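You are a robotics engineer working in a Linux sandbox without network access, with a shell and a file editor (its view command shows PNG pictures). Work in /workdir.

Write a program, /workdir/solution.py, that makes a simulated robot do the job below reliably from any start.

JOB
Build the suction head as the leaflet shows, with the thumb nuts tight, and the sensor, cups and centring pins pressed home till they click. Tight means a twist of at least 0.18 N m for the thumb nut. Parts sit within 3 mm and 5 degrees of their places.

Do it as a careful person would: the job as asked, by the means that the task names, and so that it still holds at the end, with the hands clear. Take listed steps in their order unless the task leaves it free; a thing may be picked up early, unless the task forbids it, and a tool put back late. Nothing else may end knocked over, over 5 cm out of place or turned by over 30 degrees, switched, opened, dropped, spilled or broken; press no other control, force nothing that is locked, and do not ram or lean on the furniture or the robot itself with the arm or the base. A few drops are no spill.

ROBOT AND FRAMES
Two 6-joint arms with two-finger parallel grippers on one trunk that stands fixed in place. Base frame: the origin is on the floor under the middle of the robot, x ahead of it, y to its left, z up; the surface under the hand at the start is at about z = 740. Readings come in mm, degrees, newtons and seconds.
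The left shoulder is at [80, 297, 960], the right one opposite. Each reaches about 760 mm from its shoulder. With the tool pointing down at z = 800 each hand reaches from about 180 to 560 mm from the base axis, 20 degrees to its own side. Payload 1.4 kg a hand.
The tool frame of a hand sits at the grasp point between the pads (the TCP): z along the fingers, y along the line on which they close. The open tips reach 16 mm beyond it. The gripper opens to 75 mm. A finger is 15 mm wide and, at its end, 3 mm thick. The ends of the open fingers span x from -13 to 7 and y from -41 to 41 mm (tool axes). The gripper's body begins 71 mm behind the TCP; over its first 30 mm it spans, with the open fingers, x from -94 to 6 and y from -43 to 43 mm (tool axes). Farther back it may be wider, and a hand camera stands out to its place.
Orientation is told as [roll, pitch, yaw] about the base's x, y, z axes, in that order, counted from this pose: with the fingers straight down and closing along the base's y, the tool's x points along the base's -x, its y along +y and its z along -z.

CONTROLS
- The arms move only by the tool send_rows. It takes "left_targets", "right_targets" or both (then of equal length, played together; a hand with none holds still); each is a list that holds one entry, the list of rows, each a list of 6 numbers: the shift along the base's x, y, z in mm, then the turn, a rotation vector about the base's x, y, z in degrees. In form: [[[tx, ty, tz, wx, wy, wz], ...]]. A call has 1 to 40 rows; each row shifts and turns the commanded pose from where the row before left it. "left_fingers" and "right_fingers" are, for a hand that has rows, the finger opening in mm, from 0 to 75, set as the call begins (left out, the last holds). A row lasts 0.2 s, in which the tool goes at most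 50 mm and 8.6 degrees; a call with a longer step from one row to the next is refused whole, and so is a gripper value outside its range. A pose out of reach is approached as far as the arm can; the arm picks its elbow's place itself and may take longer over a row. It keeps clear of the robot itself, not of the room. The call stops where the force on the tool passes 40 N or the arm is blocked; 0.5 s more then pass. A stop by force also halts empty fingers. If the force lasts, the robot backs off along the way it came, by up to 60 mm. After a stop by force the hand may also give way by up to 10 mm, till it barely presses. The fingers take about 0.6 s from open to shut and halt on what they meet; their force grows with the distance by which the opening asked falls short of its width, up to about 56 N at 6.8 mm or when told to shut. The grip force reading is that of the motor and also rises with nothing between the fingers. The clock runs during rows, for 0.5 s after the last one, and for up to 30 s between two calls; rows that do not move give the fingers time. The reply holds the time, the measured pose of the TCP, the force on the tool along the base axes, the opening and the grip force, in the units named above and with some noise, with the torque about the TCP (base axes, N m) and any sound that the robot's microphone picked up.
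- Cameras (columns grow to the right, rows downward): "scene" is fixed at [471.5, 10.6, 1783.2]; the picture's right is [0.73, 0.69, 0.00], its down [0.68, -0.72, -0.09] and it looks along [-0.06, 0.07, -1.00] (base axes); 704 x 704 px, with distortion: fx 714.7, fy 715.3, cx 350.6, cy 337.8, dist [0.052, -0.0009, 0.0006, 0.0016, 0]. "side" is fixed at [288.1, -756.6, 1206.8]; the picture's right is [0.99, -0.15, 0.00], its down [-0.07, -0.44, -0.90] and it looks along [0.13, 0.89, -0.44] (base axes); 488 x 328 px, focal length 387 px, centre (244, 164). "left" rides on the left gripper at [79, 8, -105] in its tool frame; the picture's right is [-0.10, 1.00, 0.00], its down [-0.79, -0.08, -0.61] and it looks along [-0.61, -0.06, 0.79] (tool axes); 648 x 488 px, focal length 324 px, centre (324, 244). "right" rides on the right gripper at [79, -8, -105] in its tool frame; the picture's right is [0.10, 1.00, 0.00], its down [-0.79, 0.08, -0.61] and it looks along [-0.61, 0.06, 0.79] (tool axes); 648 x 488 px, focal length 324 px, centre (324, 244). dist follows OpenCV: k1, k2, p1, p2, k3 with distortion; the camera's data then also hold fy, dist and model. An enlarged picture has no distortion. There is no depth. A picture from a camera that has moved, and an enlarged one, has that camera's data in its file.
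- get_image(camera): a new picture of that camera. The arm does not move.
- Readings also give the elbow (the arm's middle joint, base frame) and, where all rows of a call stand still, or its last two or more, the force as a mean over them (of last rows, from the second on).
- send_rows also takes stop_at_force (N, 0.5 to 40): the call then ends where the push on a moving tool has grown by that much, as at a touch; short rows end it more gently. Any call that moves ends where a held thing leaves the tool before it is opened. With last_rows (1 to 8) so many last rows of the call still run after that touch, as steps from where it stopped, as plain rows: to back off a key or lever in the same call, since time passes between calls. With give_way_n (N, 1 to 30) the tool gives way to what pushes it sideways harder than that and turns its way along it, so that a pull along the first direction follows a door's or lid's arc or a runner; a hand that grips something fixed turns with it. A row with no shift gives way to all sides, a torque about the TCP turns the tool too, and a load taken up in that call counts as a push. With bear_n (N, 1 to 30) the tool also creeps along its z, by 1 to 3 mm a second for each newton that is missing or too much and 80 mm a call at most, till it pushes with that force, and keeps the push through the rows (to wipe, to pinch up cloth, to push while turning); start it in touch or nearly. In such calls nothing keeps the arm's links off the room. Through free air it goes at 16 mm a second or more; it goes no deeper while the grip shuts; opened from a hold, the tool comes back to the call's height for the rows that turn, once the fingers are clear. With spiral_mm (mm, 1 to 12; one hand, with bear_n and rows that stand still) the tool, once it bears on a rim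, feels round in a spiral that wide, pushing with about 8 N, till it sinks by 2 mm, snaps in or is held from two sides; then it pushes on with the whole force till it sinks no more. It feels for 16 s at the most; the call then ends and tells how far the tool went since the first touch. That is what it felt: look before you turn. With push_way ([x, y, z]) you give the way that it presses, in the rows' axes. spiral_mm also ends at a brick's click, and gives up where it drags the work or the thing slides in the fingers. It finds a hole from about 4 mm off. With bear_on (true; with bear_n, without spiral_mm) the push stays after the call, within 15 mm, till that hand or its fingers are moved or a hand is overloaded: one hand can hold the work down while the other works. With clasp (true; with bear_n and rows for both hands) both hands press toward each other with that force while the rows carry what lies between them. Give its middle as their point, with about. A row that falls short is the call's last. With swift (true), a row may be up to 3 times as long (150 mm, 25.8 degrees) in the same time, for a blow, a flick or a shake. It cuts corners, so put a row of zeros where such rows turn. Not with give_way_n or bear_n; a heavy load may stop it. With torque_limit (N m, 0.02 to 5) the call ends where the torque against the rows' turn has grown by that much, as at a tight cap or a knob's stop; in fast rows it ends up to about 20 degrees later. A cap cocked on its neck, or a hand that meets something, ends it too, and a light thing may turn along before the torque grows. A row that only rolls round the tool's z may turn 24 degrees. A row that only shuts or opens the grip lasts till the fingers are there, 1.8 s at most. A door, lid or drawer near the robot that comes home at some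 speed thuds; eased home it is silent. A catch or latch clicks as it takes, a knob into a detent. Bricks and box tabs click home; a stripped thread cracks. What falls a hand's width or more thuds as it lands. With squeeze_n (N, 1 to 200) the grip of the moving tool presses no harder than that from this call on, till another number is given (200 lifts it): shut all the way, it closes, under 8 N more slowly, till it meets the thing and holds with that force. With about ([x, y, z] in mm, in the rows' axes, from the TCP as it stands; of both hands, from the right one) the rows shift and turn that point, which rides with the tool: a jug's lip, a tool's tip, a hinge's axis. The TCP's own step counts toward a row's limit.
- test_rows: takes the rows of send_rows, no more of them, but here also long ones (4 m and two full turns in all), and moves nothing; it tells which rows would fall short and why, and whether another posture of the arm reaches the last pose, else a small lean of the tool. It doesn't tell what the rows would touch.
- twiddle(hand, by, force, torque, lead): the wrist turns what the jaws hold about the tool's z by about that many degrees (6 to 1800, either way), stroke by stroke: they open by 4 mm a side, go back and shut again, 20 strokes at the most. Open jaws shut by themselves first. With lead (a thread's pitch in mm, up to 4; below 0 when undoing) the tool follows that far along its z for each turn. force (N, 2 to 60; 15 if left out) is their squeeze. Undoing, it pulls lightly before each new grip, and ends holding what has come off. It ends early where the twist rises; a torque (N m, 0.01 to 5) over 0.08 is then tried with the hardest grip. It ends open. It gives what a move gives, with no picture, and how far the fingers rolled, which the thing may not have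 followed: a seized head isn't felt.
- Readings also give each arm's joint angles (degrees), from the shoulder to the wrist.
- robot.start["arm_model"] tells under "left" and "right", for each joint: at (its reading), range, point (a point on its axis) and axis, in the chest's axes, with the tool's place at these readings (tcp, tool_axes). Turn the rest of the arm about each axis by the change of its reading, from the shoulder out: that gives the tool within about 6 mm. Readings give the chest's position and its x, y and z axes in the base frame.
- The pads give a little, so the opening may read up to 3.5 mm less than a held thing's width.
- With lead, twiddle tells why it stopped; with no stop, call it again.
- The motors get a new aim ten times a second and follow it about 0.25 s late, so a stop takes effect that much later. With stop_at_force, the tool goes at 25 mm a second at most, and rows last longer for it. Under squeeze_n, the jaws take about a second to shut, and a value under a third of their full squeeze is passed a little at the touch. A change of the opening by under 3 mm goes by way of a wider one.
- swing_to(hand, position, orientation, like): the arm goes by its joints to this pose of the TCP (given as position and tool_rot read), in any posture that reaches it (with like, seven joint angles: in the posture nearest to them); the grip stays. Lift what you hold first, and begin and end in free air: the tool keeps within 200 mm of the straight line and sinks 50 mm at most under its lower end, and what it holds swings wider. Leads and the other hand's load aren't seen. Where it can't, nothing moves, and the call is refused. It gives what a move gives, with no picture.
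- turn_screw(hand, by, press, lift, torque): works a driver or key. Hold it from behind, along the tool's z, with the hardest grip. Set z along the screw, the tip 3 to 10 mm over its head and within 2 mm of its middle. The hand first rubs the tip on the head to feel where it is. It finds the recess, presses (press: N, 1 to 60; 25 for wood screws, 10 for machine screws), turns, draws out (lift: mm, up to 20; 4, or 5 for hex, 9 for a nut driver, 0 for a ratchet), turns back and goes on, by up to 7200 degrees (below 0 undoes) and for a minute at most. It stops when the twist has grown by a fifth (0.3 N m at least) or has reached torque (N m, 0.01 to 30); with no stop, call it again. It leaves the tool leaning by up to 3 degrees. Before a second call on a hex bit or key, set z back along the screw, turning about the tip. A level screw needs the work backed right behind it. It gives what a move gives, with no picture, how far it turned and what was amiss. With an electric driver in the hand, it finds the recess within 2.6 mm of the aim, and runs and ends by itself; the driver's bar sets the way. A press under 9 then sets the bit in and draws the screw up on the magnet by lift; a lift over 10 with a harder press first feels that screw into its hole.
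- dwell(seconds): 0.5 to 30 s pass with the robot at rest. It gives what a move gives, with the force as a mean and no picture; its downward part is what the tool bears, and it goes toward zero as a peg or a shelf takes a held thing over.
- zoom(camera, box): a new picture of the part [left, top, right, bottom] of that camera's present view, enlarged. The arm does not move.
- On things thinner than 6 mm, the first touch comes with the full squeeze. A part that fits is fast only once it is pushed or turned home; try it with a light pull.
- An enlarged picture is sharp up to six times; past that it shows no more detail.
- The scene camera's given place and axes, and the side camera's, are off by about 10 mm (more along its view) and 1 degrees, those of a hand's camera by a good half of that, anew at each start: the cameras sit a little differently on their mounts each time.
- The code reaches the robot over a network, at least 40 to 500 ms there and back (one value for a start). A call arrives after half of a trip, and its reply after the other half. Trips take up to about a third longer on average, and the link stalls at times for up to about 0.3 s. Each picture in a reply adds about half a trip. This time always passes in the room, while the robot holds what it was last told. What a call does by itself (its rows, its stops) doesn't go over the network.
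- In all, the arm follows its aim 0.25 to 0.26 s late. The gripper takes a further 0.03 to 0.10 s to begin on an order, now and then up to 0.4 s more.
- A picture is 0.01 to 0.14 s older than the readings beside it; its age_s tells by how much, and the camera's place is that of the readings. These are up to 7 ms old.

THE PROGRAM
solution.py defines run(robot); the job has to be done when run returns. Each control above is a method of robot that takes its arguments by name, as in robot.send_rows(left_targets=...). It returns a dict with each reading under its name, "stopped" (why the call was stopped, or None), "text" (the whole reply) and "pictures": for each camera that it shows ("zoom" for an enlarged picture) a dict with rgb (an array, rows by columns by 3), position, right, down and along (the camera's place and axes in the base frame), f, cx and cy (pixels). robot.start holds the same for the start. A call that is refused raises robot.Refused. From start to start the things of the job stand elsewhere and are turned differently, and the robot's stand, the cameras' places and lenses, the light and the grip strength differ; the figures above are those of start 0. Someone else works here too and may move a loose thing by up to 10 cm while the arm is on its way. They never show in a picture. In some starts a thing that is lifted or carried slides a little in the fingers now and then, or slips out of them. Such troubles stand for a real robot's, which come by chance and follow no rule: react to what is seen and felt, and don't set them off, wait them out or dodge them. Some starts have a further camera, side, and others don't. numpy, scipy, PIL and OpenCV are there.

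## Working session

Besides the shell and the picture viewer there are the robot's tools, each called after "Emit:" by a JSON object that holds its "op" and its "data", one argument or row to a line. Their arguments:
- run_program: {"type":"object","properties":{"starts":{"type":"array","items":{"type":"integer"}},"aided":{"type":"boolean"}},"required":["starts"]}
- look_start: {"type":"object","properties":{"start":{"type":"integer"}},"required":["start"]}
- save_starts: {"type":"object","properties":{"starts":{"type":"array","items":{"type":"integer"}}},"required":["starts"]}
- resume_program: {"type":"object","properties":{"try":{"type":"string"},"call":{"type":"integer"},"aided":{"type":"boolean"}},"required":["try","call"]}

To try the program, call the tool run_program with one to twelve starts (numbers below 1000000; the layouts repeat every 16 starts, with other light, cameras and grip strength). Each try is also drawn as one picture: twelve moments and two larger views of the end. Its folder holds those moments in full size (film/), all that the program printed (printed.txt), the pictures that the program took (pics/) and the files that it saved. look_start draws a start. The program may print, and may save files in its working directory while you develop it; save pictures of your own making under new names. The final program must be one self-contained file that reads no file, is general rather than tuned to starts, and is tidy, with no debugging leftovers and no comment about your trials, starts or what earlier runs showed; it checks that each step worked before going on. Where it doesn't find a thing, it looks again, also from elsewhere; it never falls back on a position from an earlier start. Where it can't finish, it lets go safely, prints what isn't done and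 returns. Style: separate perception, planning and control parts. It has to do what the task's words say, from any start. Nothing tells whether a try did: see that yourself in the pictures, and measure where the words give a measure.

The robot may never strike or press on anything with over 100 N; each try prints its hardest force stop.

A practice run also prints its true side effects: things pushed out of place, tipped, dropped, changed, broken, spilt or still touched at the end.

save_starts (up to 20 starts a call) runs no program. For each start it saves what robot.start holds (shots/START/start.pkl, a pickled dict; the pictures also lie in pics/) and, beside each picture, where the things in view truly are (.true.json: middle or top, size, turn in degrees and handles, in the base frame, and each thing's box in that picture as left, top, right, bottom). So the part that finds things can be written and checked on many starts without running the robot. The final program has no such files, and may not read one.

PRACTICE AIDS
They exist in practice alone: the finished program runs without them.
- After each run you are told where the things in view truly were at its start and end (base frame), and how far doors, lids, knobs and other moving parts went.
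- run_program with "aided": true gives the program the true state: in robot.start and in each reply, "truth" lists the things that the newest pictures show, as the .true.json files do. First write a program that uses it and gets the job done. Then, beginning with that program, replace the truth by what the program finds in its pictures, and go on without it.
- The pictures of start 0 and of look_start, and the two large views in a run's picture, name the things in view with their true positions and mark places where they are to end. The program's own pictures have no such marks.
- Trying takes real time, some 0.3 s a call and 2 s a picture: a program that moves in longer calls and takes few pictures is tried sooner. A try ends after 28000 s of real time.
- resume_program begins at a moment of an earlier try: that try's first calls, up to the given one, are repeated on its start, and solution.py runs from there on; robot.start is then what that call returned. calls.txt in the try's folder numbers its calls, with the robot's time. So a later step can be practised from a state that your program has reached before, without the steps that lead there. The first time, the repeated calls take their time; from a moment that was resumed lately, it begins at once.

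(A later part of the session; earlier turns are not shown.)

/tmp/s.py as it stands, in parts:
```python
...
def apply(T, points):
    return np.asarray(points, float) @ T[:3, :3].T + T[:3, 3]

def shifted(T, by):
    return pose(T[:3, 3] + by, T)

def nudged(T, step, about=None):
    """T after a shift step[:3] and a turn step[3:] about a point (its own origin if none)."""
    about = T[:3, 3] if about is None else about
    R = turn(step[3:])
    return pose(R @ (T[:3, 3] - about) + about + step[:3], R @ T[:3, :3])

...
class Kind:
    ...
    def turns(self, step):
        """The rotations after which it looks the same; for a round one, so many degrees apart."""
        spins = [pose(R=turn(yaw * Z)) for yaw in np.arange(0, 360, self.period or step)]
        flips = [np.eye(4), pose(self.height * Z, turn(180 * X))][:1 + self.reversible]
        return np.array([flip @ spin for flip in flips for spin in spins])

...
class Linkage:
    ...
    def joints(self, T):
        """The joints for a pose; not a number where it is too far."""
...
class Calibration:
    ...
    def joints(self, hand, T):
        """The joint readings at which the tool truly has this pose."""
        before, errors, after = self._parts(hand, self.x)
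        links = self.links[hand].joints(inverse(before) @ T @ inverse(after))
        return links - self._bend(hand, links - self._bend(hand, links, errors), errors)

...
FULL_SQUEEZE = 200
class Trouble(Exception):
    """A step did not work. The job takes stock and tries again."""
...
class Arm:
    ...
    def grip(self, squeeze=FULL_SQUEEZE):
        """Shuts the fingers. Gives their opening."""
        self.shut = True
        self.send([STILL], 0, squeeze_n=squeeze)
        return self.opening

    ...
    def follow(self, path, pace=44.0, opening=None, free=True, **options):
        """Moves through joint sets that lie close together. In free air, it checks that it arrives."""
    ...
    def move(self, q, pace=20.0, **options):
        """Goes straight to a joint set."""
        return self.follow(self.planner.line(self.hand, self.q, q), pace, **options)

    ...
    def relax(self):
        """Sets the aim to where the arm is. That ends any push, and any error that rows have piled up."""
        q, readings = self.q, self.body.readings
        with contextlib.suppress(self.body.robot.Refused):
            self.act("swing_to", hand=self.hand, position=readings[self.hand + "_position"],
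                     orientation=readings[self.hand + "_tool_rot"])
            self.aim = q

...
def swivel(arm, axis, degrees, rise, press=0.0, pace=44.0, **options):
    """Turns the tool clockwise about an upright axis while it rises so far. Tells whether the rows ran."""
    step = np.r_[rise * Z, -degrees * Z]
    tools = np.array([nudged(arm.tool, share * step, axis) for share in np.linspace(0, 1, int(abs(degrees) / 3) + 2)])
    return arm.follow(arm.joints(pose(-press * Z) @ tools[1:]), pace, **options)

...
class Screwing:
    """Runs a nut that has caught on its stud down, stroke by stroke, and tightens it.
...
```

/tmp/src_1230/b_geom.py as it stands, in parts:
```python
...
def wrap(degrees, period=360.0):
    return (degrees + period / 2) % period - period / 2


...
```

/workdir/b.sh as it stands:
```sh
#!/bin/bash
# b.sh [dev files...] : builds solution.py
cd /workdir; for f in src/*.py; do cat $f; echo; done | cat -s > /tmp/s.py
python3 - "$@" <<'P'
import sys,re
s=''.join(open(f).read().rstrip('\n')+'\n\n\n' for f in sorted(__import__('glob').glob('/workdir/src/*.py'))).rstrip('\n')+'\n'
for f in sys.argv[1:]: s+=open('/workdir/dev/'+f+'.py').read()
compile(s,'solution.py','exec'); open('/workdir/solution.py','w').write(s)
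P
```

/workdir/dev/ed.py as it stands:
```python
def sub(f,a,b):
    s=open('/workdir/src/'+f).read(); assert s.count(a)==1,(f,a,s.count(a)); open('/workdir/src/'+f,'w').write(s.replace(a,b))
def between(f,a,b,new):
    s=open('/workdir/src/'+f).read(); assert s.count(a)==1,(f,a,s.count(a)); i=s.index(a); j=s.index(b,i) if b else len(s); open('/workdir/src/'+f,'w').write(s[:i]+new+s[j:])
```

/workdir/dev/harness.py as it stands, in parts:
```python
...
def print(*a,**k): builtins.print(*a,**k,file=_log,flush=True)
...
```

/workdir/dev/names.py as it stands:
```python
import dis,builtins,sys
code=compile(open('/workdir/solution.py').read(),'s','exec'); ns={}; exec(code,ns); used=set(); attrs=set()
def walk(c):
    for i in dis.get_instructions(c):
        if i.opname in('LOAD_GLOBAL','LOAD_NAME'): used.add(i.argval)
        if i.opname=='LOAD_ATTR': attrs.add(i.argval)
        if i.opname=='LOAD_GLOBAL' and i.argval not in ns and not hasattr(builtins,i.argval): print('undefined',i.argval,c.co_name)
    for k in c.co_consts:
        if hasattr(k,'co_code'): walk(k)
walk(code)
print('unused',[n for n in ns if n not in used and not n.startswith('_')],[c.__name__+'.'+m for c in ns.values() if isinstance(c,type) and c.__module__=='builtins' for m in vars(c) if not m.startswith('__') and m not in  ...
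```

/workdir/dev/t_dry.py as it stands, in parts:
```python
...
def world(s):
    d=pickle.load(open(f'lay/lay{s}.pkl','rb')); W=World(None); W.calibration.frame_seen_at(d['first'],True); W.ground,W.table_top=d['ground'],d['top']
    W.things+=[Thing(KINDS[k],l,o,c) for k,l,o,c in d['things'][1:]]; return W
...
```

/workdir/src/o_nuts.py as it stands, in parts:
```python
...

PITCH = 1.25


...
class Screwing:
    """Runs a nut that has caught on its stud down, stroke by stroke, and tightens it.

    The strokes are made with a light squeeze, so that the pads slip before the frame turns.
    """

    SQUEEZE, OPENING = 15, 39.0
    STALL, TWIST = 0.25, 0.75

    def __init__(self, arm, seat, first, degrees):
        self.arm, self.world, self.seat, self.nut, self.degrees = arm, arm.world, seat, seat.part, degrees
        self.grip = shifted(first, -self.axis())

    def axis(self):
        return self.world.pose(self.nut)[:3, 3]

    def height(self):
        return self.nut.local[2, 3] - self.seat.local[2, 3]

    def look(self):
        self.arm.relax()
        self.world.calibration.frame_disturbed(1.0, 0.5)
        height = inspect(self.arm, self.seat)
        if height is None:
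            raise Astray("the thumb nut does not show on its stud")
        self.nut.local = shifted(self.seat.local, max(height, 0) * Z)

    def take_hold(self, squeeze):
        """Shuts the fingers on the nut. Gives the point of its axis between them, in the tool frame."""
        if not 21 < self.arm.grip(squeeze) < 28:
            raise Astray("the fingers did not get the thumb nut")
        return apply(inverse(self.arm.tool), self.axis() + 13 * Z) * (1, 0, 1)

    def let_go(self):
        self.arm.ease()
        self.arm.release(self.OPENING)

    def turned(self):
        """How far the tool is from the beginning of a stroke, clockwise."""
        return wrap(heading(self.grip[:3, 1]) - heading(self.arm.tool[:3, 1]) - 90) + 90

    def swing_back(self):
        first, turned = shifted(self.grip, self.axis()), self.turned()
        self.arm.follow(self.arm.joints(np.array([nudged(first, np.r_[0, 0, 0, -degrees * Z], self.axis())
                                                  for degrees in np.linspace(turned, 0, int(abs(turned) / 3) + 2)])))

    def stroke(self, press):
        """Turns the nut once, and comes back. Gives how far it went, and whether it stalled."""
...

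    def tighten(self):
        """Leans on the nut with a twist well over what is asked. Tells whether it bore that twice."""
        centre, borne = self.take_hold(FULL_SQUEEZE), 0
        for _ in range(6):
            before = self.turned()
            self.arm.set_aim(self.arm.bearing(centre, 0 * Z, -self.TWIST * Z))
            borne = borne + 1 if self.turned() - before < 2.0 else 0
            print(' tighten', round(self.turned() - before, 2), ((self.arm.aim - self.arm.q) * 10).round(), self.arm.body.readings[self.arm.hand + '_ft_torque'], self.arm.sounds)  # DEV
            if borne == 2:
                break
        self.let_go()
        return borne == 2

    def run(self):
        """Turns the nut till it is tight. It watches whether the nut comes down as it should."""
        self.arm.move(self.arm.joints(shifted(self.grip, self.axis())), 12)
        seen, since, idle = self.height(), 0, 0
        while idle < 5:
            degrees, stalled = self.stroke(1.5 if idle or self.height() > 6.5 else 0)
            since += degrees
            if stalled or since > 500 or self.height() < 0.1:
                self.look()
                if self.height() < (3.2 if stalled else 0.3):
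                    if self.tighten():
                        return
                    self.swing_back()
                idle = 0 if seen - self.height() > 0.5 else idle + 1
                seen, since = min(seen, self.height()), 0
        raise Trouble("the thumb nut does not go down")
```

```bash
cd /workdir
cd dev; python3 - <<'E'
from ed import *
sub('o_nuts.py','''PITCH = 1.25
''','''PITCH, TIGHT = 1.25, 0.18
''')
sub('o_nuts.py','''    The strokes are made with a light squeeze, so that the pads slip before the frame turns.
    """

    SQUEEZE, OPENING = 15, 39.0
    STALL, TWIST = 0.25, 0.75
''','''    The strokes are made with a light squeeze, so that the pads slip before the frame turns. The
    twist is read with the joints' friction in it, so it has to pass what is tight by a margin.
    """

    SQUEEZE, OPENING, STALL = 15, 39.0, 0.25
''')
sub('o_nuts.py','''        self.grip = shifted(first, -self.axis())
''','''        self.grip, self.margin = shifted(first, -self.axis()), TIGHT
''')
between('o_nuts.py','''    def tighten(self):''','''    def run(self):''','''    def twist(self):
        """The twist about the nut's axis that the hand now bears."""
        force, torque = (self.world.body.readings[self.arm.hand + name] for name in ("_wrist_force", "_ft_torque"))
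        return torque[2] + np.cross(self.arm.tool[:3, 3] - self.axis(), force)[2] / 1000

    def tighten(self):
        """Turns the nut on in small steps with the hardest grip. Gives the twist, if that got high enough."""
        centre, twists = self.take_hold(FULL_SQUEEZE), []
        start, enough = self.arm.tool, TIGHT + self.margin
        for degrees in range(6, 28, 3):
            tool = nudged(start, np.r_[0, 0, 0, -degrees * Z], apply(start, centre))
            self.arm.follow(self.arm.joints(tool[None]), 11, free=False)
            twists.append(self.twist())
            if sum(twist > enough for twist in twists) == 2:
                break
        print(' tighten', np.round(twists, 2).tolist(), round(self.turned(), 1), self.arm.sounds)  # DEV
        self.let_go()
        if max(twists) > TIGHT + self.margin / 2:
            self.margin = max(0.75 * self.margin, 0.1)
        return max(twists) if max(twists) > enough else None

''')
between('o_nuts.py','''    def run(self):''','''        raise Trouble("the thumb nut does not go down")''','''    def run(self):
        """Turns the nut till it is tight, and gives the twist. It watches whether the nut comes down as it should."""
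        self.arm.move(self.arm.joints(shifted(self.grip, self.axis())), 12)
        seen, since, idle = self.height(), 0, 0
        while idle < 5:
            degrees, stalled = self.stroke(1.5 if idle or self.height() > 6.5 else 0)
            since += degrees
            if stalled or since > 500 or self.height() < 0.1:
                self.look()
                idle = 0 if seen - self.height() > 0.5 else idle + 1
                seen, since = min(seen, self.height()), 0
                if self.height() < (3.2 if stalled or idle else 0.3):
                    twist = self.tighten()
                    if twist:
                        return twist
                    self.swing_back()
''')
E
cat ed.py; sed -n '/def twist/,$p' ../src/o_nuts.py
```

```text
def sub(f,a,b):
    s=open('/workdir/src/'+f).read(); assert s.count(a)==1,(f,a,s.count(a)); open('/workdir/src/'+f,'w').write(s.replace(a,b))
def between(f,a,b,new):
    s=open('/workdir/src/'+f).read(); assert s.count(a)==1,(f,a,s.count(a)); i=s.index(a); j=s.index(b,i) if b else len(s); open('/workdir/src/'+f,'w').write(s[:i]+new+s[j:])
    def twist(self):
        """The twist about the nut's axis that the hand now bears."""
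        force, torque = (self.world.body.readings[self.arm.hand + name] for name in ("_wrist_force", "_ft_torque"))
        return torque[2] + np.cross(self.arm.tool[:3, 3] - self.axis(), force)[2] / 1000

    def tighten(self):
        """Turns the nut on in small steps with the hardest grip. Gives the twist, if that got high enough."""
        centre, twists = self.take_hold(FULL_SQUEEZE), []
        start, enough = self.arm.tool, TIGHT + self.margin
        for degrees in range(6, 28, 3):
            tool = nudged(start, np.r_[0, 0, 0, -degrees * Z], apply(start, centre))
            self.arm.follow(self.arm.joints(tool[None]), 11, free=False)
            twists.append(self.twist())
            if sum(twist > enough for twist in twists) == 2:
                break
        print(' tighten', np.round(twists, 2).tolist(), round(self.turned(), 1), self.arm.sounds)  # DEV
        self.let_go()
        if max(twists) > TIGHT + self.margin / 2:
            self.margin = max(0.75 * self.margin, 0.1)
        return max(twists) if max(twists) > enough else None

    def run(self):
        """Turns the nut till it is tight, and gives the twist. It watches whether the nut comes down as it should."""
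        self.arm.move(self.arm.joints(shifted(self.grip, self.axis())), 12)
        seen, since, idle = self.height(), 0, 0
        while idle < 5:
            degrees, stalled = self.stroke(1.5 if idle or self.height() > 6.5 else 0)
            since += degrees
            if stalled or since > 500 or self.height() < 0.1:
                self.look()
                idle = 0 if seen - self.height() > 0.5 else idle + 1
                seen, since = min(seen, self.height()), 0
                if self.height() < (3.2 if stalled or idle else 0.3):
                    twist = self.tighten()
                    if twist:
                        return twist
                    self.swing_back()
        raise Trouble("the thumb nut does not go down")
```

```bash
cd /workdir; cat > dev/e12.py <<'E'


def _truth(s):
    r=s.arm.body.robot.get_image(camera=s.arm.hand); T=r['truth']; T=T['things'] if isinstance(T,dict) else T; p=s.axis()
    n=min((t for t in T if t['name']=='thumb nut'),key=lambda t:np.hypot(t['centre'][0]-p[0],t['centre'][1]-p[1]),default=None); f=[t['yaw'] for t in T if 'frame' in t['name']]
    return (int(wrap(n['yaw']-f[0])),int(f[0])) if n and f else None
_tighten=Screwing.tighten
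def tighten(s):
    a=_truth(s); t=_tighten(s); print('X new',a,_truth(s),t)
    if not t or getattr(s,'tested',0): return t
    s.tested=1; s.arm.relax()
    s.arm.follow(s.arm.joints(np.array([nudged(shifted(s.grip,s.axis()),np.r_[0,0,0,-d*Z],s.axis()) for d in np.linspace(s.turned(),min(38,s.degrees),10)]))); s.arm.relax()
    c=s.take_hold(FULL_SQUEEZE); swivel(s.arm,apply(s.arm.tool,c),-34,0,0,16,free=False)
    start=s.arm.tool; out=[]
    for d in range(9,min(54,int(s.degrees)),3):
        s.arm.follow(s.arm.joints(nudged(start,np.r_[0,0,0,-d*Z],apply(start,c))[None]),11,free=False); w=s.twist(); out.append((d,_truth(s)[0],round(float(w),2)))
        if w>0.46: break
    print('X cal',out); s.let_go()
    return t
Screwing.tighten=tighten
_steps=leaflet_steps
def leaflet_steps(frame): return itertools.islice(_steps(frame),4)
_ck=checkpoint
def checkpoint(J):
    _ck(J)
    if J.world.body.readings['time_s']>1750: J.PATIENCE=0; raise Trouble('time')
E
./b.sh harness e12; python3 dev/names.py; grep -n "def wrap" -A4 src/b_geom.py; for r in runs/024_start*; do grep "^SEAT thumb nut.*True" $r/log.txt | awk '{printf "%s ", $NF}'; echo $r; done
```

```text
unused ['run', 'resume'] []
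38:def wrap(degrees, period=360.0):
39-    return (degrees + period / 2) % period - period / 2
40-
41-
42-def pose(p=(0, 0, 0), R=None):
951 1215 1480 1798 runs/024_start128
1069 1428 1748 2030 runs/024_start130
1113 1388 1773 2044 runs/024_start132
1006 1260 1514 1793 runs/024_start133
1115 1497 1803 2085 runs/024_start134
1029 1549 1820 2078 runs/024_start135
981 1266 1604 1861 runs/024_start136
1214 1497 1771 2053 runs/024_start138
1466 1848 2145 2578 runs/024_start139
1099 1373 1740 2010 runs/024_start140
917 1236 1533 1800 runs/024_start142
970 1233 1510 1794 runs/024_start143
```

```bash
cd /workdir && ls && cat b.sh && cat dev/e12.py && cat src/o_nuts.py
```

```text
b.sh
dev
lg.sh
mont.py
pics
runs
shots
solution.py
src
start0
v
#!/bin/bash
# b.sh [dev files...] : builds solution.py
cd /workdir; for f in src/*.py; do cat $f; echo; done | cat -s > /tmp/s.py
python3 - "$@" <<'P'
import sys,re
s=''.join(open(f).read().rstrip('\n')+'\n\n\n' for f in sorted(__import__('glob').glob('/workdir/src/*.py'))).rstrip('\n')+'\n'
for f in sys.argv[1:]: s+=open('/workdir/dev/'+f+'.py').read()
compile(s,'solution.py','exec'); open('/workdir/solution.py','w').write(s)
P


def _truth(s):
    r=s.arm.body.robot.get_image(camera=s.arm.hand); T=r['truth']; T=T['things'] if isinstance(T,dict) else T; p=s.axis()
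    n=min((t for t in T if t['name']=='thumb nut'),key=lambda t:np.hypot(t['centre'][0]-p[0],t['centre'][1]-p[1]),default=None); f=[t['yaw'] for t in T if 'frame' in t['name']]
    return (int(wrap(n['yaw']-f[0])),int(f[0])) if n and f else None
_tighten=Screwing.tighten
def tighten(s):
    a=_truth(s); t=_tighten(s); print('X new',a,_truth(s),t)
    if not t or getattr(s,'tested',0): return t
    s.tested=1; s.arm.relax()
    s.arm.follow(s.arm.joints(np.array([nudged(shifted(s.grip,s.axis()),np.r_[0,0,0,-d*Z],s.axis()) for d in np.linspace(s.turned(),min(38,s.degrees),10)]))); s.arm.relax()
    c=s.take_hold(FULL_SQUEEZE); swivel(s.arm,apply(s.arm.tool,c),-34,0,0,16,free=False)
    start=s.arm.tool; out=[]
    for d in range(9,min(54,int(s.degrees)),3):
        s.arm.follow(s.arm.joints(nudged(start,np.r_[0,0,0,-d*Z],apply(start,c))[None]),11,free=False); w=s.twist(); out.append((d,_truth(s)[0],round(float(w),2)))
        if w>0.46: break
    print('X cal',out); s.let_go()
    return t
Screwing.tighten=tighten
_steps=leaflet_steps
def leaflet_steps(frame): return itertools.islice(_steps(frame),4)
_ck=checkpoint
def checkpoint(J):
    _ck(J)
    if J.world.body.readings['time_s']>1750: J.PATIENCE=0; raise Trouble('time')
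# ======================================================================================
# Control: the thumb nuts
# ======================================================================================

PITCH, TIGHT = 1.25, 0.18


def swivel(arm, axis, degrees, rise, press=0.0, pace=44.0, **options):
    """Turns the tool clockwise about an upright axis while it rises so far. Tells whether the rows ran."""
    step = np.r_[rise * Z, -degrees * Z]
    tools = np.array([nudged(arm.tool, share * step, axis) for share in np.linspace(0, 1, int(abs(degrees) / 3) + 2)])
    return arm.follow(arm.joints(pose(-press * Z) @ tools[1:]), pace, **options)


class Threading(Fitting):
    """Starts a held nut on its stud."""

    def takes(self):
        """Slides the nut down to the thread, turns it there, and tries it with a light pull."""
        if not super().takes():
            return False
        arm, axis, thread = self.arm, self.home()[:3, 3], self.seat.depth - 7.5
        if self.height() > thread + 2.5:
            arm.move(self.joints_at(thread), 5, free=False)
        degrees = arm.planner.room_to_turn(arm.hand, axis, self.part)
        swivel(arm, axis, degrees, 0, 3.0, 30, free=False)
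        print('  turned', degrees, (self.misses() - self.seat.depth * Z).round(2).tolist(), arm.sounds)  # DEV
        if self.height() < thread + 2.5 and self.holds():
            return True
        arm.rise(4, 8)
        swivel(arm, axis, -degrees, 0)
        return False

    def push_home(self):
        """The rest of the way is not pushed but turned."""


class Screwing:
    """Runs a nut that has caught on its stud down, stroke by stroke, and tightens it.

    The strokes are made with a light squeeze, so that the pads slip before the frame turns. The
    twist is read with the joints' friction in it, so it has to pass what is tight by a margin.
    """

    SQUEEZE, OPENING, STALL = 15, 39.0, 0.25

    def __init__(self, arm, seat, first, degrees):
        self.arm, self.world, self.seat, self.nut, self.degrees = arm, arm.world, seat, seat.part, degrees
        self.grip, self.margin = shifted(first, -self.axis()), TIGHT

    def axis(self):
        return self.world.pose(self.nut)[:3, 3]

    def height(self):
        return self.nut.local[2, 3] - self.seat.local[2, 3]

    def look(self):
        self.arm.relax()
        self.world.calibration.frame_disturbed(1.0, 0.5)
        height = inspect(self.arm, self.seat)
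        if height is None:
            raise Astray("the thumb nut does not show on its stud")
        self.nut.local = shifted(self.seat.local, max(height, 0) * Z)

    def take_hold(self, squeeze):
        """Shuts the fingers on the nut. Gives the point of its axis between them, in the tool frame."""
        if not 21 < self.arm.grip(squeeze) < 28:
            raise Astray("the fingers did not get the thumb nut")
        return apply(inverse(self.arm.tool), self.axis() + 13 * Z) * (1, 0, 1)

    def let_go(self):
        self.arm.ease()
        self.arm.release(self.OPENING)

    def turned(self):
        """How far the tool is from the beginning of a stroke, clockwise."""
        return wrap(heading(self.grip[:3, 1]) - heading(self.arm.tool[:3, 1]) - 90) + 90

    def swing_back(self):
        first, turned = shifted(self.grip, self.axis()), self.turned()
        self.arm.follow(self.arm.joints(np.array([nudged(first, np.r_[0, 0, 0, -degrees * Z], self.axis())
                                                  for degrees in np.linspace(turned, 0, int(abs(turned) / 3) + 2)])))

    def stroke(self, press):
        """Turns the nut once, and comes back. Gives how far it went, and whether it stalled."""
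        centre, begun = self.take_hold(self.SQUEEZE), self.turned()
        ran = swivel(self.arm, apply(self.arm.tool, centre), self.degrees, -PITCH * self.degrees / 360, press,
                     free=False, torque_limit=self.STALL)
        degrees, stalled = self.turned() - begun, not ran or np.abs(self.arm.aim - self.arm.q)[4:].max() > 1.4
        print(' stroke', round(degrees), ran, ((self.arm.aim - self.arm.q) * 10).round(), round(self.height(), 2), self.arm.sounds, self.arm.body.readings['time_s'])  # DEV
        self.let_go()
        self.nut.local = shifted(self.nut.local, -min(PITCH * degrees / 360, self.height()) * Z)
        self.swing_back()
        return degrees, stalled

    def twist(self):
        """The twist about the nut's axis that the hand now bears."""
        force, torque = (self.world.body.readings[self.arm.hand + name] for name in ("_wrist_force", "_ft_torque"))
        return torque[2] + np.cross(self.arm.tool[:3, 3] - self.axis(), force)[2] / 1000

    def tighten(self):
        """Turns the nut on in small steps with the hardest grip. Gives the twist, if that got high enough."""
        centre, twists = self.take_hold(FULL_SQUEEZE), []
        start, enough = self.arm.tool, TIGHT + self.margin
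        for degrees in range(6, 28, 3):
            tool = nudged(start, np.r_[0, 0, 0, -degrees * Z], apply(start, centre))
            self.arm.follow(self.arm.joints(tool[None]), 11, free=False)
            twists.append(self.twist())
            if sum(twist > enough for twist in twists) == 2:
                break
        print(' tighten', np.round(twists, 2).tolist(), round(self.turned(), 1), self.arm.sounds)  # DEV
        self.let_go()
        if max(twists) > TIGHT + self.margin / 2:
            self.margin = max(0.75 * self.margin, 0.1)
        return max(twists) if max(twists) > enough else None

    def run(self):
        """Turns the nut till it is tight, and gives the twist. It watches whether the nut comes down as it should."""
        self.arm.move(self.arm.joints(shifted(self.grip, self.axis())), 12)
        seen, since, idle = self.height(), 0, 0
        while idle < 5:
            degrees, stalled = self.stroke(1.5 if idle or self.height() > 6.5 else 0)
            since += degrees
            if stalled or since > 500 or self.height() < 0.1:
                self.look()
                idle = 0 if seen - self.height() > 0.5 else idle + 1
                seen, since = min(seen, self.height()), 0
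                if self.height() < (3.2 if stalled or idle else 0.3):
                    twist = self.tighten()
                    if twist:
                        return twist
                    self.swing_back()
        raise Trouble("the thumb nut does not go down")
```

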